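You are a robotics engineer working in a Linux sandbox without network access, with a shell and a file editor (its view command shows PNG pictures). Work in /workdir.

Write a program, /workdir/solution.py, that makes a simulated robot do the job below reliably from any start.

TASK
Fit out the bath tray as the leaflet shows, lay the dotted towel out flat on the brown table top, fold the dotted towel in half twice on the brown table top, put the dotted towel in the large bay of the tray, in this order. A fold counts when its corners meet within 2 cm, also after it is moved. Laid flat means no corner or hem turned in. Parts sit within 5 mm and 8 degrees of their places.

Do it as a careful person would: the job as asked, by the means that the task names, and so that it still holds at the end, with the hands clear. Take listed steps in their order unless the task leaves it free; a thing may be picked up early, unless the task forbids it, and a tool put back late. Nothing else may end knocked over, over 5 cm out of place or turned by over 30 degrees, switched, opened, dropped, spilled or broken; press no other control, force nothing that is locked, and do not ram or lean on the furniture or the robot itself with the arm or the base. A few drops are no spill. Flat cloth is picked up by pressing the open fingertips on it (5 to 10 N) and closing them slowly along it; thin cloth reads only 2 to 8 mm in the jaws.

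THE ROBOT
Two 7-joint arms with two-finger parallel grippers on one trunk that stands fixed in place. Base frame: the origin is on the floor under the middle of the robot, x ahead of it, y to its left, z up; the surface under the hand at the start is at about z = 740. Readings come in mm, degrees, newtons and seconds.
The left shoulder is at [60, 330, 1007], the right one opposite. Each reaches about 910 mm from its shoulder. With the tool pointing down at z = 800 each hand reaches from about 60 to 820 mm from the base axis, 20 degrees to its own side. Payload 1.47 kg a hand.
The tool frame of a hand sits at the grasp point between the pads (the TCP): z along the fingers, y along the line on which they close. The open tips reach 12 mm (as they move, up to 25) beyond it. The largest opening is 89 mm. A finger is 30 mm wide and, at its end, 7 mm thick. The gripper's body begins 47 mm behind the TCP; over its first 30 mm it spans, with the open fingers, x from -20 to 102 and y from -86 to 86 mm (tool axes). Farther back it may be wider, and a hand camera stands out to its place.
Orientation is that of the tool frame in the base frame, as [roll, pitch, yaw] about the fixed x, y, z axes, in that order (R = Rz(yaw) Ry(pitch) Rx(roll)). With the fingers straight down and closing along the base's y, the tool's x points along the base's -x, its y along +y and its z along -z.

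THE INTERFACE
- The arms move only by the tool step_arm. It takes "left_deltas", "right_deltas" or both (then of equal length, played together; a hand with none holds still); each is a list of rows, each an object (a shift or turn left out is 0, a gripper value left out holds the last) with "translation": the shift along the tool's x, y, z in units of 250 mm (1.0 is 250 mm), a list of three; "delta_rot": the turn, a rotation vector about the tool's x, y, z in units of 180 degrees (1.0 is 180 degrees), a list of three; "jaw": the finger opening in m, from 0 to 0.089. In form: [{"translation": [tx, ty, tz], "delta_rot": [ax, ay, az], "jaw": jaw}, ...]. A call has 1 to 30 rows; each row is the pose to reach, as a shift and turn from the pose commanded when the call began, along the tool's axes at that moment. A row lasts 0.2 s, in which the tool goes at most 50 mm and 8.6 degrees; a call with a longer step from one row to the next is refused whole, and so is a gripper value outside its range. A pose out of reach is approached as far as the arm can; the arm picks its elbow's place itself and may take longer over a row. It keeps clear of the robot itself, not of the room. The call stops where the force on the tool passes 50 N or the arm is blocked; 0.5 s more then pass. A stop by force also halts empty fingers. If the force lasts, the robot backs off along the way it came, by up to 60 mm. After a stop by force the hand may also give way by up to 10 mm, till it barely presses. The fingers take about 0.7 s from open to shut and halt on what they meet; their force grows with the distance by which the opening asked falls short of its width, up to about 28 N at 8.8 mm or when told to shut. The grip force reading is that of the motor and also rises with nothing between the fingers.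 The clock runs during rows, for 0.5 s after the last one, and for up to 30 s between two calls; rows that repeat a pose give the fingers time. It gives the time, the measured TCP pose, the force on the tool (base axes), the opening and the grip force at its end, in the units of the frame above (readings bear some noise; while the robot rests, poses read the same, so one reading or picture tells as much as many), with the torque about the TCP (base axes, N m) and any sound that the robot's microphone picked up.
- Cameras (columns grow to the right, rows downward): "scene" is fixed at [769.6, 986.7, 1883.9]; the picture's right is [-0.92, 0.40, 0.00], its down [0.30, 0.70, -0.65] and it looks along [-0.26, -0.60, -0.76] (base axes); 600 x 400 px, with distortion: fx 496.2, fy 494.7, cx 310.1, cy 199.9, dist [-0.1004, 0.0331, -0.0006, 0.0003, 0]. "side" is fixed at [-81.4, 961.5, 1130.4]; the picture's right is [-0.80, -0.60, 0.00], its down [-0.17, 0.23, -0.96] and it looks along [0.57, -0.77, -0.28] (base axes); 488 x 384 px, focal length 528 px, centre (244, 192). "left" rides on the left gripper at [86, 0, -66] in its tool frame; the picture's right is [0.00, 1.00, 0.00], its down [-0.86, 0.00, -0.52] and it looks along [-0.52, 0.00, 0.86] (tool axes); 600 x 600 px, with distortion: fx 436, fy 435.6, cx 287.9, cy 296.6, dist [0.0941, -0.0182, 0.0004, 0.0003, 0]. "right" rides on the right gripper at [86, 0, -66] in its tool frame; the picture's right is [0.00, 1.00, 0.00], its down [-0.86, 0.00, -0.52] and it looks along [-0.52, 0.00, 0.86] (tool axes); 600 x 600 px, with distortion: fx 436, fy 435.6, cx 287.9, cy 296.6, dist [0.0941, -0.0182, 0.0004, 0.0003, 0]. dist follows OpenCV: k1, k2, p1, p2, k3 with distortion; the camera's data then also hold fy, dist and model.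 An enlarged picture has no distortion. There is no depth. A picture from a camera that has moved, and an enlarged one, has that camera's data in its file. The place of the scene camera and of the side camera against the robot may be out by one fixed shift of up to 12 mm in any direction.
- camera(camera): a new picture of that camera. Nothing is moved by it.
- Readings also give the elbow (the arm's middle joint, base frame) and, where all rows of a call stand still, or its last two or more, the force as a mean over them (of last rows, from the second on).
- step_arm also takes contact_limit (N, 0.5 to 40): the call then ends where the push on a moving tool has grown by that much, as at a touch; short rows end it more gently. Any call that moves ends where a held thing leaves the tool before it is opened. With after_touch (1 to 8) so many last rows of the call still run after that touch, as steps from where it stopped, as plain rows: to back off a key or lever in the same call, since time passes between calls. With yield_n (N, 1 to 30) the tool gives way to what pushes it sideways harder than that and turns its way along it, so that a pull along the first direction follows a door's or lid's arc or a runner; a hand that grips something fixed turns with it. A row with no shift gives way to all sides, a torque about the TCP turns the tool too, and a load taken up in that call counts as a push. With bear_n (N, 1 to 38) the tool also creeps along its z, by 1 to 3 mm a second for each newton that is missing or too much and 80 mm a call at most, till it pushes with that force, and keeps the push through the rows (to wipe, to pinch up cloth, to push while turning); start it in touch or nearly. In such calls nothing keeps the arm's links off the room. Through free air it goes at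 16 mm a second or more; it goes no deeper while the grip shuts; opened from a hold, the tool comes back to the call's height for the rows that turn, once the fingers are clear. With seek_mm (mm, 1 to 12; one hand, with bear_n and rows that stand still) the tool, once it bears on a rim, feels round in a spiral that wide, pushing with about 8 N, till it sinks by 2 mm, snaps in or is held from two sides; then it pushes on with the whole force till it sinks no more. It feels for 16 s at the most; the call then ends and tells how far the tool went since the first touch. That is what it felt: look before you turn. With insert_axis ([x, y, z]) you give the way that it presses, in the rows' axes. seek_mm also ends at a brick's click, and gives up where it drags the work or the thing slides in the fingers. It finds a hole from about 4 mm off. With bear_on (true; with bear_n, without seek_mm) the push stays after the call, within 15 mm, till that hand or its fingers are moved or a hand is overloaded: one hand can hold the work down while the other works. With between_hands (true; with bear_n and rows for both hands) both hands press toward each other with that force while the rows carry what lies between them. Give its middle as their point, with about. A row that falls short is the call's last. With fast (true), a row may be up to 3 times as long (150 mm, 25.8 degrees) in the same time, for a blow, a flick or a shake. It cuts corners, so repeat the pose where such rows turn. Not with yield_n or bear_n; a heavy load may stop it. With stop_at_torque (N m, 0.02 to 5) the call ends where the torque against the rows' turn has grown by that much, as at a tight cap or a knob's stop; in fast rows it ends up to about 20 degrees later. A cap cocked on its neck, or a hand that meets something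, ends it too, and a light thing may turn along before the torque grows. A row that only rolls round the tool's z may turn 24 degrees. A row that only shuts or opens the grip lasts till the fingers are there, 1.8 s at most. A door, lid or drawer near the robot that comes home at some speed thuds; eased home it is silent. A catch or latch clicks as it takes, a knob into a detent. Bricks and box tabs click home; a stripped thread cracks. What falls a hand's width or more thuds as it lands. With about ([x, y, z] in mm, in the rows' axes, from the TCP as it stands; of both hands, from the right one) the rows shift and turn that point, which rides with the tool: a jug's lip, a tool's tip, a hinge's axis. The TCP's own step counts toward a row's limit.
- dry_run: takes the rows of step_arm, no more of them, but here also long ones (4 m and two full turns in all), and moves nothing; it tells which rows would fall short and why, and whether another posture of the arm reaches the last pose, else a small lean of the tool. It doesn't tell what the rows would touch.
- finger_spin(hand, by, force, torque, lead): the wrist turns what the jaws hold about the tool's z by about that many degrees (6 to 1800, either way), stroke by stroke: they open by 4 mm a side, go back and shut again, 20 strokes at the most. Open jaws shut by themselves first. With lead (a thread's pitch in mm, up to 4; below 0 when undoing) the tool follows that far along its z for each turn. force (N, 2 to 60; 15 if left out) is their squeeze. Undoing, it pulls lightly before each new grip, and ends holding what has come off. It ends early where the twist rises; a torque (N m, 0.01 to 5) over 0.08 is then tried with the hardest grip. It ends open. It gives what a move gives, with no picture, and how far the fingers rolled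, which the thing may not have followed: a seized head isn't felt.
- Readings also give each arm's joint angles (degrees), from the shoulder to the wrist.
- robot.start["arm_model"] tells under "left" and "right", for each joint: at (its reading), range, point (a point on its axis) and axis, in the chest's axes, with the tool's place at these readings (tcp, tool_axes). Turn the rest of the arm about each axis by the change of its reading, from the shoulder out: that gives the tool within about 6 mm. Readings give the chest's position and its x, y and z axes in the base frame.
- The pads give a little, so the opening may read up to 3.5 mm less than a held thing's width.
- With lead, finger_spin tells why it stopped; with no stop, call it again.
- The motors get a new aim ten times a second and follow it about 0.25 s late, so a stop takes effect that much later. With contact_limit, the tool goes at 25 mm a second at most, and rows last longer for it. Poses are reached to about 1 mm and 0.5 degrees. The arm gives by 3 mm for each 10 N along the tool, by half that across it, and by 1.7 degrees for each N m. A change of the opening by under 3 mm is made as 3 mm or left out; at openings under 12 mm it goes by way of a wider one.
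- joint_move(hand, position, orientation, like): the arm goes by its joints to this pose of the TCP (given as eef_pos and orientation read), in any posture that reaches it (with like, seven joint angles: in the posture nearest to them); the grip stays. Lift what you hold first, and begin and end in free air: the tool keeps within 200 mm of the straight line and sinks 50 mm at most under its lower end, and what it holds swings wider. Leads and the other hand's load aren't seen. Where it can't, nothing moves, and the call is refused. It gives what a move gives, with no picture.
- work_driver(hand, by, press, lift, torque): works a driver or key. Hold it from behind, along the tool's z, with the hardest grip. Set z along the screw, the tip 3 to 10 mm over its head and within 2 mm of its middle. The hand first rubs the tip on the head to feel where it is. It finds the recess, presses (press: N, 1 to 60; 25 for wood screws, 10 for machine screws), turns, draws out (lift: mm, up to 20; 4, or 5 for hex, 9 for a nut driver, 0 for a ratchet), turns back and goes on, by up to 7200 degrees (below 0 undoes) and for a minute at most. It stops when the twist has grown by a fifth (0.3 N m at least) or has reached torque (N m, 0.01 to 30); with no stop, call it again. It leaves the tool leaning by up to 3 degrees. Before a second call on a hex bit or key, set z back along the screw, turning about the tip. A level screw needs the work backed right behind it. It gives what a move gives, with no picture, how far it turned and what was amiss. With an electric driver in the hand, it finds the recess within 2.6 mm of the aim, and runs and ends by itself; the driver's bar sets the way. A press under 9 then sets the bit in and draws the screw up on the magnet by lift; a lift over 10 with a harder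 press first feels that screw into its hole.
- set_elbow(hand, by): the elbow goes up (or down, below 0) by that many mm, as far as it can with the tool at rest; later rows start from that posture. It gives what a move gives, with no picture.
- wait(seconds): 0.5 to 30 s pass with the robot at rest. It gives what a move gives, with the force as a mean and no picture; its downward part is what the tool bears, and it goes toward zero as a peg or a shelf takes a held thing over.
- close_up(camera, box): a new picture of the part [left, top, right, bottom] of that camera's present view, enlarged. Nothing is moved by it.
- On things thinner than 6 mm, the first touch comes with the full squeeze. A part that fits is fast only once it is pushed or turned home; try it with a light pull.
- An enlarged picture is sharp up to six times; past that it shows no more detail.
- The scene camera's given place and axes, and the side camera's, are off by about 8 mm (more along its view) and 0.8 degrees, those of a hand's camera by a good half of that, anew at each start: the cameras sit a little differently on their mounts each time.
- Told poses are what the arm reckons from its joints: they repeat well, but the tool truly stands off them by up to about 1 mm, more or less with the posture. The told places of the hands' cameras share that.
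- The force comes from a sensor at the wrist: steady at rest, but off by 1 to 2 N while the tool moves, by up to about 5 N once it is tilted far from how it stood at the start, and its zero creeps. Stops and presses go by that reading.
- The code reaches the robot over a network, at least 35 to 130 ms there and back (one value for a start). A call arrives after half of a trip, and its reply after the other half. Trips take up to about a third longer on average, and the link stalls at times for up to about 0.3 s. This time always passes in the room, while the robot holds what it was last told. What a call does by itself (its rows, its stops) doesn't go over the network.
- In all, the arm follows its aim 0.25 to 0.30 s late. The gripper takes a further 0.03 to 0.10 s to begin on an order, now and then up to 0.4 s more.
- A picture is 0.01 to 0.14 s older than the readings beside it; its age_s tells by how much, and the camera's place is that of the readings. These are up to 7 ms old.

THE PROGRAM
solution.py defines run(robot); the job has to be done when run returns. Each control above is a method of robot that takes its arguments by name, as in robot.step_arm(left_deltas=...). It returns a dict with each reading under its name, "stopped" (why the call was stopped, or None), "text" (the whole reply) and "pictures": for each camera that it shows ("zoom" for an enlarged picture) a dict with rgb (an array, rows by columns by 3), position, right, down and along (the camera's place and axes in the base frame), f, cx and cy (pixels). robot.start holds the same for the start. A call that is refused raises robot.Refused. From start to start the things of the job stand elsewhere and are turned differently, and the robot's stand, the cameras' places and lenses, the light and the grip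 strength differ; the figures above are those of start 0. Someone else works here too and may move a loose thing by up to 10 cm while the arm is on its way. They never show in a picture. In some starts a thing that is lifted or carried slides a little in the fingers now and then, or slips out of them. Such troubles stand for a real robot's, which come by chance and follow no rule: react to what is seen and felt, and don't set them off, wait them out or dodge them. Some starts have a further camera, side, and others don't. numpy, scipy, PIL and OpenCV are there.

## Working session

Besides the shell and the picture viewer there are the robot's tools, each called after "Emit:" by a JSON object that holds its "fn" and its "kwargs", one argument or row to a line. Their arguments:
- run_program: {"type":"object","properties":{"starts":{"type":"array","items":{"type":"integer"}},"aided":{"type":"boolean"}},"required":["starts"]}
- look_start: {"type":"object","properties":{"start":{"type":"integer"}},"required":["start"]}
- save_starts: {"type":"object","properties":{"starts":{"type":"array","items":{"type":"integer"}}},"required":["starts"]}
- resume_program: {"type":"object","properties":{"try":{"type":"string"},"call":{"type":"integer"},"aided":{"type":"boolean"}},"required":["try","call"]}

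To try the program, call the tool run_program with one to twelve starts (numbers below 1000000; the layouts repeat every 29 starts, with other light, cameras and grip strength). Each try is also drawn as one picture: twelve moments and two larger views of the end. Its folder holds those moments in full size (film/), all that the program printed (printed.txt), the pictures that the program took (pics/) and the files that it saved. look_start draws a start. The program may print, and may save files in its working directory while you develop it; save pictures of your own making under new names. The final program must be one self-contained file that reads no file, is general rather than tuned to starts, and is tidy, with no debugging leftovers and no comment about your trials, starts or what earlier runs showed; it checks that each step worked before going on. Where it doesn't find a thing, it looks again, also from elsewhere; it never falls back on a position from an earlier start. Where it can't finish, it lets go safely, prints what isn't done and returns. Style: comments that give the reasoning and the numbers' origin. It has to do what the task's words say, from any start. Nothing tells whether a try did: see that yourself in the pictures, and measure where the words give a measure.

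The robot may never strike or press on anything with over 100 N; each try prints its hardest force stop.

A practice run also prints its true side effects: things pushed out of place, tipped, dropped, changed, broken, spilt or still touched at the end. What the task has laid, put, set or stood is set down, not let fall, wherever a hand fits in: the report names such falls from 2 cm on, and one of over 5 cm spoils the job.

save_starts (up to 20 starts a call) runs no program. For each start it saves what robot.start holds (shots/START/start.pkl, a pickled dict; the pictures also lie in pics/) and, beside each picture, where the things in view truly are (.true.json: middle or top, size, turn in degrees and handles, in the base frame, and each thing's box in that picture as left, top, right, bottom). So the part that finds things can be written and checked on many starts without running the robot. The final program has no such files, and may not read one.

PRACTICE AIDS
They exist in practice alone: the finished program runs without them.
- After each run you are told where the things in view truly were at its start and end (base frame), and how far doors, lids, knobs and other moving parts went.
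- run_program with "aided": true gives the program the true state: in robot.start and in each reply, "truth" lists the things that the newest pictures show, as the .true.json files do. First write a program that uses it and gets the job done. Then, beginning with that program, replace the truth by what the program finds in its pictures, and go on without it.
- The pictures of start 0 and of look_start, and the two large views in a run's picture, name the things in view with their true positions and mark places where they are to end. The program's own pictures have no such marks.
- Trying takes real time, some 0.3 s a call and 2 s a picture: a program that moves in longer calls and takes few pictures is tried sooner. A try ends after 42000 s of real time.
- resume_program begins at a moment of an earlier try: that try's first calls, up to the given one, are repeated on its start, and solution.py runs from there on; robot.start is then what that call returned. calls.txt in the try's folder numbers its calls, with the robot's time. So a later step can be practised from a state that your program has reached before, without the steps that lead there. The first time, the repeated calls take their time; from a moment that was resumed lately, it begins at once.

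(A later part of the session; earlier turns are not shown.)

```bash
cd /workdir && for s in 232 235 243; do echo == $s; sed -n '/> fold /,$p' runs/038_start$s/log.txt | cut -c1-220 | head -60; done
```

```text
== 232
[299 640s 1712r] > fold [right:[<pt 621,-51 a135 s1.00 f1.0>,1] 46,left:[<pt 626,361 a-135 s1.00 f1.0>,-1] 46] [[305.6,-57.0],[304.9,357.6]] [<pt 301,-54 a45 s1.00 f1.0>,<pt 300,361 a-45 s1.00 f1.0>] <bound method _wrap.
[299 640s 1712r] > take right:[<pt 621,-51 a135 s1.00 f1.0>,1] 46 left:[<pt 626,361 a-135 s1.00 f1.0>,-1] 46
[300 645s 1715r]   . step_ r10 [612.2,-42.4,906.1,-135.1,0.1,0.2] F[0.3,0.0,0.1] w88.6 g0 q[35,33,-10,82,6,65,-21]
[301 645s 1716r]   look right view58
[301 645s 1716r] > close_on right:[<C+ 621,-45 a139 s1.00 f1.0>,1] 46
[302 646s 1717r]   . step_ r3 [610.5,-36.9,783.9,-131.7,-0.2,0.1] F[0.5,-0.2,0.3] w46.4 g0 q[34,42,-7,87,7,51,-24]
[303 648s 1725r]   . step_ r7 [612.1,-36.2,764.9,-131.2,-0.3,0.1] F[0.6,-0.2,1.3] w46.8 g0 q[33,44,-7,87,7,49,-25]
[303 648s 1725r]   . stopped: stopped in row 7 (right hand): the force on the tool changed by as much as was asked; the 
[304 652s 1750r]   . step_ r12 [597.1,-22.4,765.8,-131.6,-1.6,1.8] F[1.6,-0.7,4.4] w2.2 g28 q[33,43,-5,89,8,49,-24]
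[305 654s 1763r]   . step_ r2 [582.7,-12.3,785.0,-131.3,-0.4,0.1] F[0.5,-0.2,0.3] w2.2 g28 q[36,40,-6,91,6,50,-21]
[305 654s 1763r] PINCHED {right:2.2}
[306 655s 1776r]   . set_e l0 [379.3,155.9,1160.5,180.1,20.7,-0.1] F[1.4,0.4,-2.0] w88.9 g0 q[6,-37,19,122,3,74,23]
[307 658s 1801r]   . step_ l9 [616.9,350.6,905.1,135.2,-0.0,0.1] F[0.5,-0.7,-1.0] w88.9 g0 q[0,20,-2,102,0,59,-47]
[308 658s 1803r]   look left view59
[308 658s 1803r] > close_on left:[<C- 621,356 a-131 s0.97 f1.0>,-1] 46
[309 661s 1817r]   . step_ l3 [611.6,346.6,783.2,138.3,0.2,-0.3] F[0.4,-0.2,-1.1] w46.4 g0 q[0,30,-2,109,2,41,-44]
[310 662s 1832r]   . step_ l6 [612.3,346.6,765.1,138.4,-0.1,0.1] F[0.8,-0.4,-0.4] w46.4 g0 q[0,32,-2,109,1,40,-44]
[310 662s 1832r]   . stopped: stopped in row 6 (left hand): the force on the tool changed by as much as was asked; the c
[311 666s 1860r]   . step_ l12 [599.0,331.1,766.1,138.8,-1.2,-1.9] F[1.4,0.6,3.3] w2.5 g28 q[-1,30,0,111,3,40,-44]
[312 667s 1868r]   . step_ l2 [587.6,319.3,785.1,138.7,-0.4,0.1] F[0.2,-0.3,-0.9] w2.5 g28 q[2,26,-1,114,1,40,-40]
[312 667s 1868r] PINCHED {left:2.5}
[313 667s 1869r]   look right view60
[313 667s 1869r] PEEK held [[307,353,741],[589,319,770],[584,-13,766],[318,-52,750]]
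[314 673s 1916r]   . step_ l26 [360.0,336.3,842.4,47.9,-6.9,-7.2] F[0.3,-2.0,-1.1] w2.5 g27 q[-23,-16,18,154,15,50,-148] r26 [359.5,-33.1,841.5,-44.7,-6.9,7.0] F[0.3,1.2,0.2] w2.2 g28 q[10,3,31,137,12,42,-104]
[314 673s 1916r] PEEK over [[308,353,741],[356,332,828],[357,-32,824],[316,-51,750]]
[315 673s 1918r]   look right view61
[315 673s 1918r]   stray [11.8,-4.4] mate [312.4,-58.4]
[316 673s 1920r]   look left view62
[316 673s 1920r]   stray [5.8,-4.4] mate [305.7,356.2]
[317 675s 1934r]   . step_ l3 [338.0,327.4,773.1,46.0,0.4,-0.1] F[0.3,-1.3,-0.4] w2.5 g28 q[-21,-12,25,168,13,23,-142] r3 [341.2,-34.6,773.7,-43.0,-0.5,0.3] F[0.4,1.0,0.5] w2.2 g28 q[17,12,28,142,-10,29,-83]
[317 675s 1934r] PEEK laid [[309,353,741],[336,325,758],[341,-35,755],[317,-51,752]]
[318 675s 1936r]   look right view63
[318 675s 1936r]   stray [-2.4,6.6] mate [310.0,-51.8]
[319 675s 1938r]   look left view64
[319 675s 1938r]   stray [0.0,-6.6] mate [305.7,349.6]
[320 676s 1949r]   . step_ l2 [336.4,322.1,773.4,46.1,-0.1,0.1] F[0.4,-0.3,-1.2] w2.5 g28 q[-20,-12,25,168,12,24,-141] r2 [339.4,-28.5,772.9,-43.2,0.5,-0.3] F[0.3,-0.1,0.3] w2.2 g28 q[18,12,28,141,-13,29,-80]
[320 676s 1949r] PEEK laid [[309,353,741],[334,320,758],[340,-30,755],[315,-51,751]]
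[321 676s 1951r]   look right view65
[321 676s 1951r]   stray [0.9,-2.4] mate [310.9,-54.2]
[322 676s 1954r]   look left view66
[322 676s 1954r]   stray [-0.6,0.0] mate [305.1,349.6]
[322 676s 1954r] > let_go left [-0.7,0.7] 741.9 0.0
[323 678s 1967r]   . step_ l4 [325.3,332.6,774.2,46.2,0.1,-0.4] F[0.8,-0.4,-1.2] w29.9 g0 q[-19,-15,22,170,14,24,-144]
[324 679s 1976r]   . step_ l3 [325.3,332.4,874.4,46.3,0.0,-0.0] F[0.5,-0.3,-1.2] w29.9 g0 q[-19,-37,19,164,14,52,-146]
[324 679s 1976r] > let_go right [-0.7,-0.7] 741.9 0.0
[325 680s 1985r]   . step_ r4 [330.3,-40.3,774.3,-43.3,-0.1,-0.0] F[0.4,0.1,0.1] w29.5 g0 q[16,10,29,144,-10,28,-82]
[326 682s 1989r]   . step_ r3 [329.0,-39.2,875.1,-42.7,0.1,0.1] F[0.1,-0.1,0.0] w29.5 g0 q[15,-8,32,140,6,46,-94]
[327 682s 1990r]   look right view67
[327 682s 1990r] PEEK let right [[308,353,741],[314,340,752],[319,-49,755],[314,-51,751]]
[327 682s 1990r] > iron {right:<pt 315,-55 a47 s1.00 f1.0>,left:<pt 311,347 a-44 s1.00 f1.0>} 743.8 64.0
[328 683s 1991r]   . step_ r2 [357.0,-10.5,819.0,-43.2,-5.7,-5.9] F[0.7,0.0,0.4] w12.2 g0 q[16,14,32,127,-10,50,-83]
[329 684s 1992r]   . step_ l2 [355.4,303.8,819.8,46.1,-5.7,5.8] F[0.3,-0.7,-1.1] w13.3 g0 q[-24,-16,34,157,6,43,-130]
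[330 685s 1996r]   . step_ l2 [354.4,303.7,774.6,46.2,-5.6,5.7] F[0.7,-0.3,-1.3] w13.3 g0 q[-28,-6,36,159,-3,32,-123] r2 [356.1,-10.1,774.9,-43.2,-5.5,-5.9] F[0.4,0.0,0.1] w12.2 g0 q[18,20,29,128,-14,43,-79]
[331 689s 2026r]   . step_ l15 [335.9,323.2,777.1,45.7,1.8,-2.0] F[0.8,-0.3,-1.4] w56.2 g0 q[-20,-14,25,169,20,23,-148] r15 [339.0,-29.4,776.3,-42.9,1.7,2.0] F[0.4,-0.2,0.0] w54.7 g0 q[14,11,31,144,-12,25,-81]
[332 691s 2034r]   . step_ l2 [336.7,321.7,856.9,46.3,2.1,-2.0] F[1.0,-0.2,-1.2] w56.2 g0 q[-20,-33,23,165,20,46,-148] r2 [339.4,-28.1,857.1,-42.8,2.0,2.1] F[0.3,-0.1,0.0] w54.7 g0 q[12,-4,36,141,4,39,-93]
[332 691s 2034r] > fold_again
[333 693s 2049r]   . step_ r9 [379.9,-389.4,1020.5,-100.7,0.1,-0.1] F[0.4,0.0,0.1] w88.9 g0 q[-14,-30,3,136,1,74,-91]
[334 698s 2059r]   . step_ l20 [303.7,152.4,1080.9,180.0,21.0,-0.0] F[1.3,0.4,-2.0] w88.9 g0 q[-36,-81,37,139,44,93,-10]
[335 698s 2060r]   look left view68
[335 698s 2060r]   tops [<C+ 281,375 a-40 s1.00 f1.0>,<C- 289,-15 a42 s1.00 f0.9>,<C- 342,254 a-27 s0.84 f0.0>,<C+ 429,292 a-101 s0.75 f0.0>,<C- 393,266 a83 s0.75 f0.0>]
== 235
[269 562s 1454r] > fold [right:[<pt 694,-122 a139 s1.00 f1.0>,1] 46,left:[<pt 667,282 a-131 s1.00 f1.0>,-1] 46] [[379.1,-145.6],[349.7,266.8]] [<pt 374,-143 a49 s1.00 f1.0>,<pt 345,270 a-41 s1.00 f1.0>] <bound method _wr
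[269 562s 1454r] > slide {right:<pt 694,-122 a139 s1.00 f1.0>} {right:[[-31.0,-0.0],[-28.0,-0.0]]}
[270 567s 1458r]   . step_ r12 [669.2,-102.1,824.9,-311.6,0.0,-0.1] F[0.0,0.5,-0.1] w0.0 g23 q[7,46,20,77,-16,60,161]
[271 569s 1459r]   . step_ r1 [669.6,-99.1,782.3,-311.1,0.1,-0.1] F[-0.1,0.6,-0.1] w0.0 g23 q[8,49,18,78,-17,56,161]
[272 571s 1465r]   . step_ r6 [668.6,-99.4,763.2,-311.1,-0.1,0.1] F[-0.1,0.8,1.0] w0.0 g22 q[8,51,18,78,-17,54,161]
[272 571s 1465r]   . stopped: stopped in row 6 (right hand): the force on the tool changed by as much as was asked; the 
[273 574s 1479r]   . step_ r11 [639.9,-99.2,775.6,-311.1,-0.0,0.0] F[-0.3,0.5,-0.2] w0.0 g22 q[8,44,18,87,-16,51,162]
[274 575s 1480r]   . step_ r2 [640.9,-100.2,852.1,-311.1,-0.1,0.1] F[0.1,0.3,-0.8] w0.0 g22 q[8,38,19,85,-13,60,160]
[274 575s 1480r] > take right:[<pt 669,-122 a139 s1.00 f1.0>,1] 46 left:[<pt 667,282 a-131 s1.00 f1.0>,-1] 46
[275 581s 1484r]   . step_ r24 [659.4,-113.5,904.7,-131.2,0.1,0.0] F[-0.3,0.4,-0.1] w88.8 g0 q[-12,47,50,75,-36,74,-10]
[276 581s 1485r]   look right view55
[276 581s 1485r] > close_on right:[<pt 669,-122 a139 s1.00 f1.0>,1] 46
[277 582s 1487r]   . step_ r3 [658.7,-113.5,784.3,-131.4,-0.3,-0.2] F[-0.5,0.6,-0.1] w46.0 g0 q[-11,55,46,81,-42,62,-7]
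[278 584s 1494r]   . step_ r7 [659.4,-113.1,763.0,-131.4,-0.2,0.3] F[-0.2,0.3,0.7] w46.0 g0 q[-12,58,46,81,-44,60,-6]
[278 584s 1494r]   . stopped: stopped in row 7 (right hand): the force on the tool changed by as much as was asked; the 
[279 588s 1513r]   . step_ r12 [644.5,-99.5,764.2,-131.2,0.7,-0.1] F[0.7,-0.5,5.5] w2.8 g28 q[-11,56,46,85,-45,58,-3]
[280 589s 1521r]   . step_ r2 [630.6,-90.2,784.8,-131.3,-0.3,-0.2] F[0.0,0.3,0.0] w2.8 g28 q[-12,53,47,86,-42,60,-2]
[280 589s 1521r] PINCHED {right:2.8}
[281 592s 1538r]   . step_ l9 [658.9,273.0,904.2,138.8,-0.2,0.1] F[-0.4,0.3,0.7] w88.8 g0 q[-12,30,22,88,-12,64,-28]
[282 592s 1540r]   look left view56
[282 592s 1540r] > close_on left:[<C- 665,286 a-125 s0.96 f1.0>,-1] 46
[283 593s 1548r]   . step_ l3 [658.2,274.2,785.4,145.0,0.4,-0.3] F[-0.1,0.6,0.8] w46.4 g0 q[-9,39,18,95,-14,48,-21]
[284 595s 1564r]   . step_ l7 [657.2,275.3,765.0,145.0,-0.1,-0.2] F[-0.5,0.2,1.1] w46.4 g0 q[-9,41,17,95,-15,46,-20]
[284 595s 1564r]   . stopped: stopped in row 7 (left hand): the force on the tool changed by as much as was asked; the c
[285 598s 1593r]   . step_ l12 [646.1,257.6,765.9,145.6,-1.6,-2.1] F[0.5,1.5,4.5] w2.0 g28 q[-9,40,18,96,-13,47,-20]
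[286 600s 1602r]   . step_ l2 [636.1,245.7,785.3,145.1,-0.3,-0.2] F[0.1,0.3,0.2] w2.0 g28 q[-7,36,18,100,-14,46,-18]
[286 600s 1602r] PINCHED {left:2.0}
[287 600s 1604r]   look right view57
[287 600s 1604r] PEEK held [[640,243,779],[358,268,744],[376,-138,745],[642,-78,782]]
[288 606s 1657r]   . step_ l27 [405.3,247.0,842.1,48.2,-6.6,-7.5] F[-0.1,-0.7,-0.4] w2.0 g28 q[-106,15,115,146,-7,46,-117] r27 [432.2,-119.7,841.5,-42.0,-7.3,6.6] F[-0.3,1.8,-0.2] w2.8 g28 q[-55,53,88,129,-50,64,-75]
[288 606s 1657r] PEEK over [[402,243,837],[365,262,744],[366,-142,745],[419,-107,839]]
[289 606s 1660r]   look right view58
[289 606s 1660r]   stray [-6.7,-3.1] mate [367.5,-145.6]
[290 606s 1662r]   look left view59
[290 606s 1662r]   stray [14.6,-2.6] mate [359.3,267.1]
[291 607s 1673r]   . step_ l3 [393.9,238.0,775.9,47.0,0.1,0.1] F[-0.8,-1.0,11.5] w2.0 g28 q[-96,-1,112,154,2,25,-119] r3 [395.3,-119.7,774.4,-40.5,-0.2,0.2] F[-0.2,2.1,1.9] w2.8 g28 q[-50,47,80,139,-64,53,-63]
[291 607s 1673r] PEEK laid [[391,235,770],[366,262,749],[367,-143,746],[382,-109,769]]
[292 607s 1676r]   look right view60
[292 607s 1676r]   stray [-0.6,7.6] mate [366.9,-138.0]
[293 607s 1679r]   look left view61
[293 607s 1679r]   stray [-1.5,-22.7] mate [357.8,244.4]
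[294 609s 1694r]   . step_ l3 [386.8,218.0,772.2,46.7,0.1,0.1] F[0.0,0.7,5.5] w2.0 g28 q[-96,-2,116,155,5,24,-118] r3 [395.4,-114.4,773.0,-39.8,0.1,-0.1] F[-0.2,0.6,0.5] w2.8 g28 q[-48,48,79,138,-65,54,-62]
[294 609s 1694r] PEEK laid [[384,215,766],[360,258,748],[365,-144,746],[382,-104,768]]
[295 609s 1696r]   look right view62
[295 609s 1696r]   stray [-1.2,-8.4] mate [365.7,-146.4]
[296 609s 1700r]   look left view63
[296 609s 1700r]   stray [-5.9,-7.7] mate [351.9,236.7]
[297 610s 1710r]   . step_ l2 [382.6,209.1,772.6,46.9,-0.2,-0.4] F[-0.3,0.2,3.8] w2.0 g28 q[-91,-2,113,155,6,25,-117] r2 [394.1,-122.0,772.5,-40.4,-0.0,0.1] F[-0.2,0.6,1.0] w2.8 g28 q[-50,47,80,140,-65,53,-63]
[297 610s 1710r] PEEK laid [[380,206,767],[360,256,746],[365,-148,746],[381,-111,767]]
[297 610s 1710r] > let_go left [-0.7,0.7] 741.9 0.0
[298 612s 1725r]   . step_ l4 [370.4,219.4,772.8,46.9,0.1,0.3] F[-0.1,0.4,0.5] w30.0 g0 q[-93,4,111,158,-11,24,-106]
[299 613s 1735r]   . step_ l3 [372.1,220.0,874.6,46.8,-0.2,-0.1] F[-0.2,0.4,0.1] w30.0 g0 q[-110,29,130,151,-28,52,-92]
[299 613s 1735r] > let_go right [-0.6,-0.8] 741.9 0.0
[300 614s 1745r]   . step_ r4 [384.2,-133.4,773.7,-40.4,-0.0,-0.0] F[0.1,0.4,0.0] w30.0 g0 q[-54,46,82,142,-65,52,-63]
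[301 616s 1752r]   . step_ r3 [383.9,-133.4,874.2,-40.4,0.1,0.2] F[-0.3,0.5,0.1] w30.0 g0 q[-66,47,104,140,-51,66,-69]
[302 616s 1753r]   look right view64
[302 616s 1753r] PEEK let right [[347,244,755],[359,256,747],[364,-148,745],[357,-146,745]]
[302 616s 1753r] > iron {right:<pt 371,-149 a50 s1.00 f1.0>,left:<pt 357,234 a-43 s1.00 f1.0>} 743.8 64.0
[303 617s 1755r]   . set_e r0 [384.0,-132.4,873.6,-40.4,0.1,-0.1] F[-0.2,0.5,0.0] w30.0 g0 q[-104,13,136,144,-13,46,-98]
[304 619s 1756r]   . step_ r2 [410.4,-104.1,821.2,-40.4,-5.3,-5.9] F[0.1,-0.1,-0.4] w12.8 g0 q[-104,-12,137,132,8,48,-112]
== 243
[327 666s 1815r] > fold [right:[<pt 724,-124 a134 s1.00 f1.0>,1] 46,left:[<pt 733,283 a-136 s1.00 f1.0>,-1] 46] [[413.0,-120.9],[419.6,289.6]] [<pt 408,-118 a44 s1.00 f1.0>,<pt 415,293 a-46 s1.00 f1.0>] <bound method _wr
[327 666s 1815r] > take right:[<pt 724,-124 a134 s1.00 f1.0>,1] 46 left:[<pt 733,283 a-136 s1.00 f1.0>,-1] 46
[328 672s 1819r]   . step_ r20 [713.9,-115.7,905.9,-136.1,-0.0,0.0] F[-0.3,0.1,-0.3] w88.9 g0 q[4,54,31,50,-25,80,-16]
[329 672s 1820r]   look right view64
[329 672s 1820r] > close_on right:[<C+ 727,-117 a141 s1.00 f1.0>,1] 46
[330 674s 1822r]   . step_ r3 [717.8,-108.4,783.5,-128.5,0.0,-0.3] F[-0.2,-0.2,-0.3] w45.6 g0 q[4,62,29,57,-28,67,-21]
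[331 676s 1827r]   . step_ r7 [718.1,-108.5,765.7,-128.5,0.4,-0.0] F[-0.4,-0.4,0.4] w45.6 g0 q[4,63,28,58,-28,64,-21]
[331 676s 1827r]   . stopped: stopped in row 7 (right hand): the force on the tool changed by as much as was asked; the 
[332 679s 1851r]   . step_ r12 [702.1,-97.6,766.2,-128.8,-3.4,3.1] F[1.2,-0.5,3.5] w1.6 g28 q[3,63,30,58,-25,66,-22]
[333 681s 1863r]   . step_ r2 [687.5,-85.5,784.3,-128.5,-0.1,-0.2] F[-0.2,-0.2,-0.2] w1.6 g28 q[4,57,29,67,-27,63,-17]
[333 681s 1863r] PINCHED {right:1.6}
[334 683s 1880r]   . step_ l9 [724.5,273.2,906.3,133.9,0.1,-0.3] F[-0.4,0.0,1.3] w88.9 g0 q[-8,46,22,64,-16,74,-34]
[335 683s 1881r]   look left view65
[335 683s 1882r] > close_on left:[<pt 729,276 a-140 s0.19 f1.0>,-1] 46
[336 686s 1895r]   . step_ l3 [718.6,267.9,807.3,130.1,-0.2,0.4] F[-0.3,0.0,0.4] w46.4 g0 q[-8,50,21,72,-19,61,-35]
[337 689s 1916r]   . step_ l13 [719.5,266.7,765.3,130.1,-0.0,-0.1] F[-0.2,-0.2,0.9] w46.4 g0 q[-8,54,20,73,-19,56,-35]
[337 689s 1916r]   . stopped: stopped in row 13 (left hand): the force on the tool changed by as much as was asked; the 
[338 692s 1943r]   . step_ l12 [704.1,253.9,766.0,130.6,-2.5,-2.4] F[0.6,0.7,4.2] w2.0 g28 q[-9,53,22,75,-17,58,-35]
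[339 694s 1958r]   . step_ l2 [692.2,243.7,785.7,130.1,-0.2,-0.2] F[-0.4,0.0,0.2] w2.0 g27 q[-8,47,21,82,-18,55,-32]
[339 694s 1958r] PINCHED {left:2.0}
[340 694s 1959r]   look right view66
[340 694s 1959r] PEEK held [[691,-80,771],[413,-112,750],[421,296,741],[693,243,768]]
[341 700s 2009r]   . step_ l25 [473.4,265.8,841.4,45.6,-7.2,-6.8] F[-0.2,0.0,0.1] w2.0 g27 q[-66,19,73,131,-14,50,-117] r25 [467.5,-99.7,840.7,-46.6,-7.0,7.4] F[0.6,0.2,-0.1] w1.6 g28 q[-44,39,75,123,-34,54,-82]
[341 700s 2009r] PEEK over [[461,-93,829],[413,-112,750],[421,296,741],[470,262,825]]
[342 700s 2011r]   look right view67
[342 700s 2011r]   stray [2.6,2.0] mate [410.6,-115.9]
[343 700s 2014r]   look left view68
[343 700s 2014r]   stray [4.5,4.7] mate [419.2,297.2]
[344 701s 2026r]   . step_ l3 [449.9,268.3,773.0,43.6,0.1,-0.1] F[0.0,0.0,0.2] w2.0 g27 q[-54,18,60,144,-30,31,-105] r3 [440.6,-92.2,773.5,-44.7,0.4,-0.1] F[0.3,0.4,-0.1] w1.6 g28 q[-31,35,63,130,-48,43,-69]
[344 701s 2026r] PEEK laid [[435,-88,761],[408,-112,750],[421,296,741],[449,266,756]]
[345 701s 2028r]   look right view69
[345 701s 2028r]   stray [-5.1,-0.4] mate [405.6,-116.2]
[346 701s 2030r]   look left view70
[346 701s 2030r]   stray [-1.7,-4.8] mate [417.4,292.5]
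[347 703s 2046r]   . step_ l2 [445.9,263.7,773.5,43.8,-0.1,0.0] F[-0.1,-0.1,0.4] w2.0 g28 q[-54,17,60,144,-30,31,-105] r2 [436.2,-94.4,772.7,-44.9,-0.2,0.2] F[-0.1,0.2,0.6] w1.6 g28 q[-32,34,63,131,-47,43,-70]
[347 703s 2046r] PEEK laid [[431,-90,760],[410,-113,750],[421,296,741],[445,262,756]]
[348 703s 2047r]   look right view71
[348 703s 2047r]   stray [1.5,-0.6] mate [407.1,-116.8]
[349 703s 2049r]   look left view72
[349 703s 2049r]   stray [-0.6,-1.2] mate [416.8,291.2]
[349 703s 2049r] > let_go left [-0.7,0.7] 741.9 0.0
[350 705s 2064r]   . step_ l4 [435.9,274.2,773.6,43.8,-0.1,0.0] F[0.0,0.0,0.3] w30.0 g0 q[-58,15,63,146,-27,30,-108]
[351 706s 2075r]   . step_ l3 [434.9,274.8,874.2,43.7,0.1,-0.0] F[-0.7,-0.3,0.4] w30.0 g0 q[-106,22,116,143,-26,50,-108]
[351 706s 2075r] > let_go right [-0.7,-0.7] 741.9 0.0
[352 708s 2083r]   . step_ r4 [425.3,-104.6,774.2,-44.9,-0.1,-0.1] F[0.3,0.1,-0.1] w30.4 g0 q[-35,32,65,134,-47,41,-70]
[353 709s 2087r]   . step_ r3 [426.4,-104.4,875.1,-45.0,0.1,0.0] F[0.0,0.1,-0.2] w30.4 g0 q[-56,26,92,132,-33,54,-78]
[354 709s 2088r]   look right view73
[354 709s 2088r] PEEK let right [[424,-102,764],[408,-112,750],[421,296,741],[433,272,753]]
[354 709s 2088r] > iron {right:<pt 411,-119 a45 s1.00 f1.0>,left:<pt 422,289 a-46 s1.00 f1.0>} 743.8 64.0
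[355 710s 2089r]   . set_e r0 [426.2,-104.6,874.6,-45.0,-0.1,-0.1] F[0.1,0.5,-0.2] w30.4 g0 q[-58,10,90,133,-14,48,-93]
[356 711s 2090r]   . step_ r2 [453.6,-75.8,818.9,-44.4,-5.7,-6.1] F[0.2,-0.6,-0.6] w13.3 g0 q[-19,30,56,118,-31,58,-80]
[357 712s 2091r]   . step_ l2 [464.4,245.4,819.8,43.7,-5.5,5.9] F[0.5,0.6,0.7] w13.3 g0 q[-102,-17,116,133,15,47,-134]
[358 713s 2095r]   . step_ l2 [464.7,244.7,774.3,43.5,-5.4,5.8] F[0.2,0.1,0.5] w13.3 g0 q[-110,-25,124,134,25,42,-140] r2 [453.2,-76.0,774.7,-44.4,-5.6,-5.6] F[0.2,0.0,-0.4] w13.3 g0 q[-15,35,51,119,-36,52,-77]
[359 717s 2123r]   . step_ l15 [446.2,263.7,776.4,43.5,1.9,-2.0] F[-0.5,0.1,-0.1] w55.0 g0 q[-110,-13,122,146,28,28,-148] r15 [435.3,-94.4,776.6,-45.2,1.8,2.1] F[-0.2,0.1,0.0] w54.2 g0 q[-26,25,56,135,-37,33,-76]
[360 718s 2126r]   . step_ l2 [447.4,264.2,856.9,43.8,1.8,-2.2] F[-0.7,0.3,0.0] w55.0 g0 q[-107,13,116,144,-16,41,-116] r2 [435.6,-94.0,856.9,-44.8,2.3,1.8] F[-0.8,-0.1,-0.4] w54.2 g0 q[-46,14,79,134,-20,42,-88]
[360 718s 2126r] > fold_again
[361 721s 2129r]   . step_ r10 [381.9,-489.4,1020.2,-103.5,-0.2,0.4] F[0.1,-0.1,-0.6] w88.5 g0 q[-133,47,127,128,-36,86,-69]
[362 725s 2131r]   . joint r0 [382.0,-488.9,1019.4,-103.5,-0.3,0.3] F[0.0,-0.4,-0.2] w88.5 g0 q[-16,-23,-9,130,-4,73,-99]
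[363 730s 2135r]   . step_ l21 [416.4,84.9,1080.6,179.9,21.1,-0.0] F[-1.5,-0.7,0.1] w88.9 g0 q[-108,25,155,125,-28,65,57]
[364 730s 2136r]   look left view74
```

```bash
cd /workdir && for s in 232 235 243 238; do echo == $s; grep -n -B7 -m2 "towel has moved" runs/038_start$s/log.txt | cut -c1-200; done; cat tools/vload.py; cat tools/vs.py tools/fv.py
```

```text
== 232
644-[344 718s 2090r]   . stopped: stopped in row 3 (right hand): the force on the tool changed by as much as was asked; the 
645-[345 722s 2116r]   . step_ r14 [302.6,334.0,768.8,11.0,11.8,-6.8] F[0.0,2.3,4.0] w10.8 g26 q[76,72,-6,37,-8,75,-115]
646-[346 723s 2124r]   . step_ r2 [310.6,318.2,785.3,11.8,-0.1,-0.4] F[0.6,0.0,0.2] w10.8 g26 q[68,59,1,56,-1,65,-122]
647-[346 723s 2124r] PINCHED {right:10.8}
648-[347 725s 2132r]   . step_ r3 [311.7,309.3,787.3,11.7,-0.3,20.6] F[0.2,-0.3,-0.1] w10.4 g26 q[61,44,8,92,8,26,-133]
649-[348 728s 2152r]   . step_ l11 [420.5,365.5,904.8,181.4,-0.2,0.2] F[0.3,-0.9,-0.5] w88.9 g0 q[-20,-16,14,144,5,52,-8]
650-[349 728s 2154r]   look left view70
651:[349 728s 2154r] Trying again: the towel has moved.
== 235
611-[318 657s 1835r]   . stopped: stopped in row 7 (right hand): the force on the tool changed by as much as was asked; the 
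612-[319 660s 1864r]   . step_ r14 [351.0,219.2,765.4,2.5,0.4,0.0] F[0.4,0.0,5.9] w2.8 g27 q[40,48,29,88,-28,52,-104]
613-[320 662s 1873r]   . step_ r2 [347.7,206.0,783.8,2.5,-0.2,-0.0] F[-0.3,0.2,-0.1] w2.8 g28 q[37,44,31,92,-26,52,-105]
614-[320 662s 1873r] PINCHED {right:2.8}
615-[321 663s 1881r]   . step_ r2 [346.6,199.9,785.7,2.6,-0.3,14.8] F[-1.4,1.1,0.3] w2.8 g28 q[27,38,35,108,-25,29,-108]
616-[322 666s 1907r]   . step_ l10 [468.1,257.9,904.4,182.4,-0.1,-0.0] F[-0.6,0.2,0.5] w88.4 g0 q[-7,-6,17,134,2,52,11]
617-[323 666s 1909r]   look left view67
618:[323 666s 1909r] Trying again: the towel has moved.
--
642-[339 704s 1964r]   . stopped: stopped in row 7 (right hand): the force on the tool changed by as much as was asked; the 
643-[340 708s 1991r]   . step_ r14 [351.5,201.6,765.0,12.9,0.0,0.4] F[-0.3,1.9,5.5] w5.2 g2 q[38,45,28,93,-26,49,-116]
644-[341 710s 2004r]   . step_ r2 [355.6,185.4,784.5,13.0,-0.4,-0.5] F[0.1,0.2,-0.3] w3.6 g28 q[36,41,29,95,-25,51,-118]
645-[341 710s 2004r] PINCHED {right:3.6}
646-[342 711s 2014r]   . step_ r2 [354.9,180.5,787.4,13.1,-0.3,14.5] F[-1.1,0.9,0.3] w3.6 g28 q[25,36,34,111,-22,28,-122]
647-[343 714s 2044r]   . step_ l10 [463.4,239.7,904.9,182.9,-0.1,0.1] F[-0.2,0.4,0.4] w88.4 g0 q[21,-6,-8,134,-1,52,16]
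648-[344 714s 2046r]   look left view70
649:[344 714s 2046r] Trying again: the towel has moved.
== 243
686-[372 750s 2172r]   . stopped: stopped in row 3 (right hand): the force on the tool changed by as much as was asked; the 
687-[373 754s 2206r]   . step_ r14 [436.7,251.6,770.1,-2.1,2.3,-7.1] F[0.6,1.5,5.3] w7.0 g25 q[51,69,21,43,-26,76,-111]
688-[374 756s 2221r]   . step_ r2 [435.9,231.6,782.7,-1.4,-0.4,-0.5] F[-0.2,-0.2,-0.4] w3.5 g28 q[41,57,26,66,-24,63,-111]
689-[374 756s 2221r] PINCHED {right:3.5}
690-[375 757s 2234r]   . step_ r3 [435.8,224.1,784.4,-1.3,-0.2,17.6] F[0.1,0.5,0.5] w3.5 g28 q[27,48,32,91,-21,34,-115]
691-[376 760s 2259r]   . step_ l10 [557.7,275.4,904.3,178.2,-0.1,-0.3] F[0.0,0.3,0.3] w88.9 g0 q[-13,10,20,116,-4,55,7]
692-[377 760s 2261r]   look left view76
693:[377 760s 2261r] Trying again: the towel has moved.
--
720-[395 801s 2354r]   . step_ r14 [429.9,233.2,766.8,-0.7,-0.5,-6.8] F[-0.1,1.2,3.1] w10.9 g26 q[45,64,27,54,-28,73,-110]
721-[396 802s 2363r]   . step_ r2 [428.6,215.5,785.3,-0.7,0.3,-0.1] F[-0.2,-0.1,-0.8] w11.3 g26 q[36,53,30,74,-28,60,-109]
722-[396 802s 2363r] PINCHED {right:11.3}
723-[397 803s 2372r]   . step_ r2 [429.5,209.1,786.5,-0.7,0.2,14.7] F[0.0,0.6,0.1] w10.9 g25 q[25,47,35,93,-26,36,-112]
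724-[398 804s 2379r]   . step_ r1 [428.9,207.8,787.0,-0.7,0.3,17.6] F[-0.2,0.8,0.4] w10.9 g26 q[23,46,36,96,-26,32,-112]
725-[399 807s 2407r]   . step_ l9 [548.8,262.3,904.5,179.2,-0.1,0.0] F[-0.9,0.4,0.2] w88.9 g0 q[-13,9,22,117,-4,54,10]
726-[400 807s 2409r]   look left view79
727:[400 807s 2409r] Trying again: the towel has moved.
== 238
711-[399 863s 3007r]   . stopped: stopped in row 3 (right hand): the force on the tool changed by as much as was asked; the 
712-[400 867s 3028r]   . step_ r14 [385.4,205.7,766.6,-4.5,-0.2,-5.5] F[1.0,1.3,3.9] w2.8 g21 q[39,52,30,78,-29,62,-100]
713-[401 868s 3033r]   . step_ r2 [383.3,188.5,785.2,-3.9,-0.0,-0.3] F[0.8,-0.2,-0.4] w2.8 g22 q[33,45,32,90,-28,53,-101]
714-[401 868s 3033r] PINCHED {right:2.8}
715-[402 869s 3039r]   . step_ r2 [384.1,183.0,787.1,-3.9,-0.2,14.8] F[0.3,0.0,0.1] w2.3 g22 q[21,40,37,107,-27,31,-105]
716-[403 873s 3058r]   . step_ l11 [507.2,228.2,904.0,176.0,0.1,0.1] F[0.1,-0.1,-0.1] w88.8 g0 q[-6,2,19,125,-1,52,10]
717-[404 873s 3060r]   look left view74
718:[404 873s 3060r] Trying again: the towel has moved.
--
745-[422 915s 3111r]   . stopped: stopped in row 3 (right hand): the force on the tool changed by as much as was asked; the 
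746-[423 919s 3127r]   . step_ r14 [380.1,200.1,766.6,-3.6,-0.3,-5.3] F[0.7,1.5,3.9] w2.8 g22 q[40,50,27,82,-26,60,-102]
747-[424 920s 3132r]   . step_ r2 [378.0,182.3,785.4,-3.0,-0.0,-0.1] F[0.7,0.0,-0.3] w2.8 g21 q[34,42,29,93,-25,51,-104]
748-[424 920s 3132r] PINCHED {right:2.8}
749-[425 921s 3138r]   . step_ r2 [378.3,176.2,786.5,-3.1,-0.2,14.8] F[0.8,0.4,-0.4] w2.8 g22 q[24,37,34,109,-22,29,-108]
750-[426 925s 3156r]   . step_ l11 [501.4,224.8,904.4,176.9,0.0,0.1] F[0.0,0.3,0.0] w88.8 g0 q[13,1,0,126,0,52,10]
751-[427 925s 3157r]   look left view77
752:[427 925s 3157r] Trying again: the towel has moved.
import pickle,glob,time,sys,os
src=''.join(open(f).read() for f in sorted(glob.glob('/workdir/src/[a-y]_*.py')))
open('/tmp/all_src.py','w').write(src)
exec(compile(src,'/tmp/all_src.py','exec'))
from PIL import Image
NAMES={'bottle stand':STAND,'blue soap dish':DISH,'yuzu soap':SOAP,'small body wash bottle':GREEN,'small conditioner bottle':PLAIN,'small shampoo bottle':ORANGE,'cypress bath tray':TRAY}
def true_things(truth):
    return {NAMES[t['name']]:Thing(NAMES[t['name']],t['centre'],turn(UP*(t['yaw']+90))) for t in truth if t['name'] in NAMES}
def load(d):
    S=[s for s in pickle.load(open(d+'/shots.pkl','rb')) if any(s['pic'].get('dist',[0]))]
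    cams={h:Camera() for h in SIDE}; V=[]; T={}; raw={}
    for s in S:
        v=View(s['pic'],cams[s['hand']],s['pos'],s['rot'],s['w']); v.tag=s['tag']; V.append(v)
        if v.camera.table_tones is None: v.camera.table_tones=np.median(tones(v.rgb[:360]).reshape(-1,3),0)
        T.update(true_things(s['truth'])); raw.update({t['name']:t for t in s['truth']})
    return V,T,raw
def draw(view,things,scale=1):
    im=cv2.resize(view.rgb.astype(np.uint8),None,fx=scale,fy=scale,interpolation=cv2.INTER_CUBIC)
    cs,_=cv2.findContours(view.open_sight,cv2.RETR_LIST,cv2.CHAIN_APPROX_NONE)
    cv2.drawContours(im,[c*scale for c in cs],-1,(255,0,255),1)
    for t in things:
        for p in view.project(t.world(visible_edges(view,t)[:,:3])):
            cv2.circle(im,tuple(int(round(k)) for k in (p+.5)*scale-.5),1,(255,0,0),-1)
    return im
def tile(ims,cols,f,w=None):
    if w: ims=[cv2.resize(i,(w,w*i.shape[0]//i.shape[1]),interpolation=cv2.INTER_AREA) for i in ims]
    H=max(i.shape[0] for i in ims); W=max(i.shape[1] for i in ims)
    ims=[np.pad(i,((0,H-i.shape[0]),(0,W-i.shape[1]),(0,0))) for i in ims]
    while len(ims)%cols: ims.append(ims[0]*0)
    Image.fromarray(np.vstack([np.hstack(ims[k:k+cols]) for k in range(0,len(ims),cols)])).save(f)
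BY={k.name:k for k in NAMES.values()}
def view_of(d,n,cams=None):
    s=pickle.load(open(f'/workdir/runs/{d}/views/{n}.pkl','rb'))
    pic=dict(s['pic']); pic['rgb']=cv2.imdecode(pic['rgb'],1)
    if cams is None: c=Camera(); c.mount=s['mount']
    else: c=cams[s['hand']]
    c.table_tones=s['tones']
    v=View(pic,c,s['pos'],s['rot'],s['w']); v.s=s; v.number=n
    v.things={BY[k]:Thing(BY[k],*t) for k,t in s['things'].items()}
    v.true=true_things(s['truth'] or []); v.raw={t['name']:t for t in s['truth'] or []}
    v.loads={h:Thing(BY[t[0]],s['pos']+s['rot']@t[1],s['rot']@t[2]) for h,t in s['loads'].items() if h==s['hand']}
    return v
np.set_printoptions(precision=2,suppress=True,linewidth=200)
def cell_of(run):
    """a Cell (without a robot) with the state saved by that run"""
    s=pickle.load(open(f'/workdir/runs/{run}/state.pkl','rb')); by={k.name:k for k in NAMES.values()}
    class R: start={}
    c=Cell(R()); c.things={by[n]:Thing(by[n],*v) for n,v in s['things'].items()}; c.leaflet,c.heap,c.table_edge=s['leaflet'],s['heap'],s['edge']
    for h,(m,t) in s['cams'].items(): c.cameras[h].mount,c.cameras[h].table_tones=m,t
    back,side=c.table_edge+700,c.things[TRAY].centre[1]-370
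    c.walls=np.vstack([grid([back],np.arange(side,800,40),range(740,1400,40)),grid(np.arange(100,back,40),[side],range(740,1400,40))])
    return c
#!/usr/bin/env python3
"""vs.py cols w run n n n [run n n ...] : raw hand views"""
exec(open('/workdir/tools/vload.py').read())
os.system("rm -f /tmp/v/a.png"); ims=[]; a,b=(int(k) for k in os.environ.get('CROP','60,500').split(','))
for t in sys.argv[3:]:
    if 'start' in t: d=t; continue
    v=view_of(d,int(t)); im=v.rgb.astype(np.uint8)[a:b,300-(b-a)//2:300+(b-a)//2].copy(); cv2.putText(im,f'{d[9:]} v{t} {v.s["hand"][0]}',(5,20),0,.6,(0,255,0),2); ims.append(im)
tile(ims,int(sys.argv[1]),'/tmp/v/a.png',int(sys.argv[2]))
#!/usr/bin/env python3
"""fv.py cols w R run n n [run n ..]: rectified top views round the towel (x up, y left), true corners marked"""
exec(open('/workdir/tools/vload.py').read())
cols,W,R=map(int,sys.argv[1:4]); ims=[]
for t in sys.argv[4:]:
    if 'start' in t: d=t; continue
    if t[0]=='R': R=int(t[1:]); continue
    v=view_of(d,int(t)); tw=v.raw.get('dotted towel'); c=np.array(tw['centre'][:2]) if tw else np.array([float(k) for k in os.environ['C'].split(',')])
    g=np.linspace(R,-R,W); X,Y=np.meshgrid(g+c[0],g+c[1],indexing='ij'); z=float(os.environ.get('Z',745))
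    P=v.project(np.stack([X.ravel(),Y.ravel(),np.full(W*W,z)],1)).reshape(W,W,2).astype(np.float32)
    im=cv2.remap(v.rgb.astype(np.uint8),P[...,0],P[...,1],cv2.INTER_CUBIC)
    if tw:
        for k,p in enumerate(tw['own_corners']):
            q=(int((c[1]+R-p[1])/(2*R)*W),int((c[0]+R-p[0])/(2*R)*W)); cv2.circle(im,q,2,(255,0,0),-1); cv2.putText(im,str(k),(q[0]+3,q[1]-3),0,.4,(255,0,0),1)
    cv2.putText(im,f'{d[9:]} v{t}',(3,14),0,.5,(0,255,0),1); ims.append(im)
tile(ims,cols,'/tmp/v/a.png')
```

```bash
cd /workdir && CROP=0,600 python3 tools/vs.py 4 400 038_start232 68 69 70 71 038_start235 65 66 67 68 038_start243 74 75 76 77
```

```text
(no output)
```

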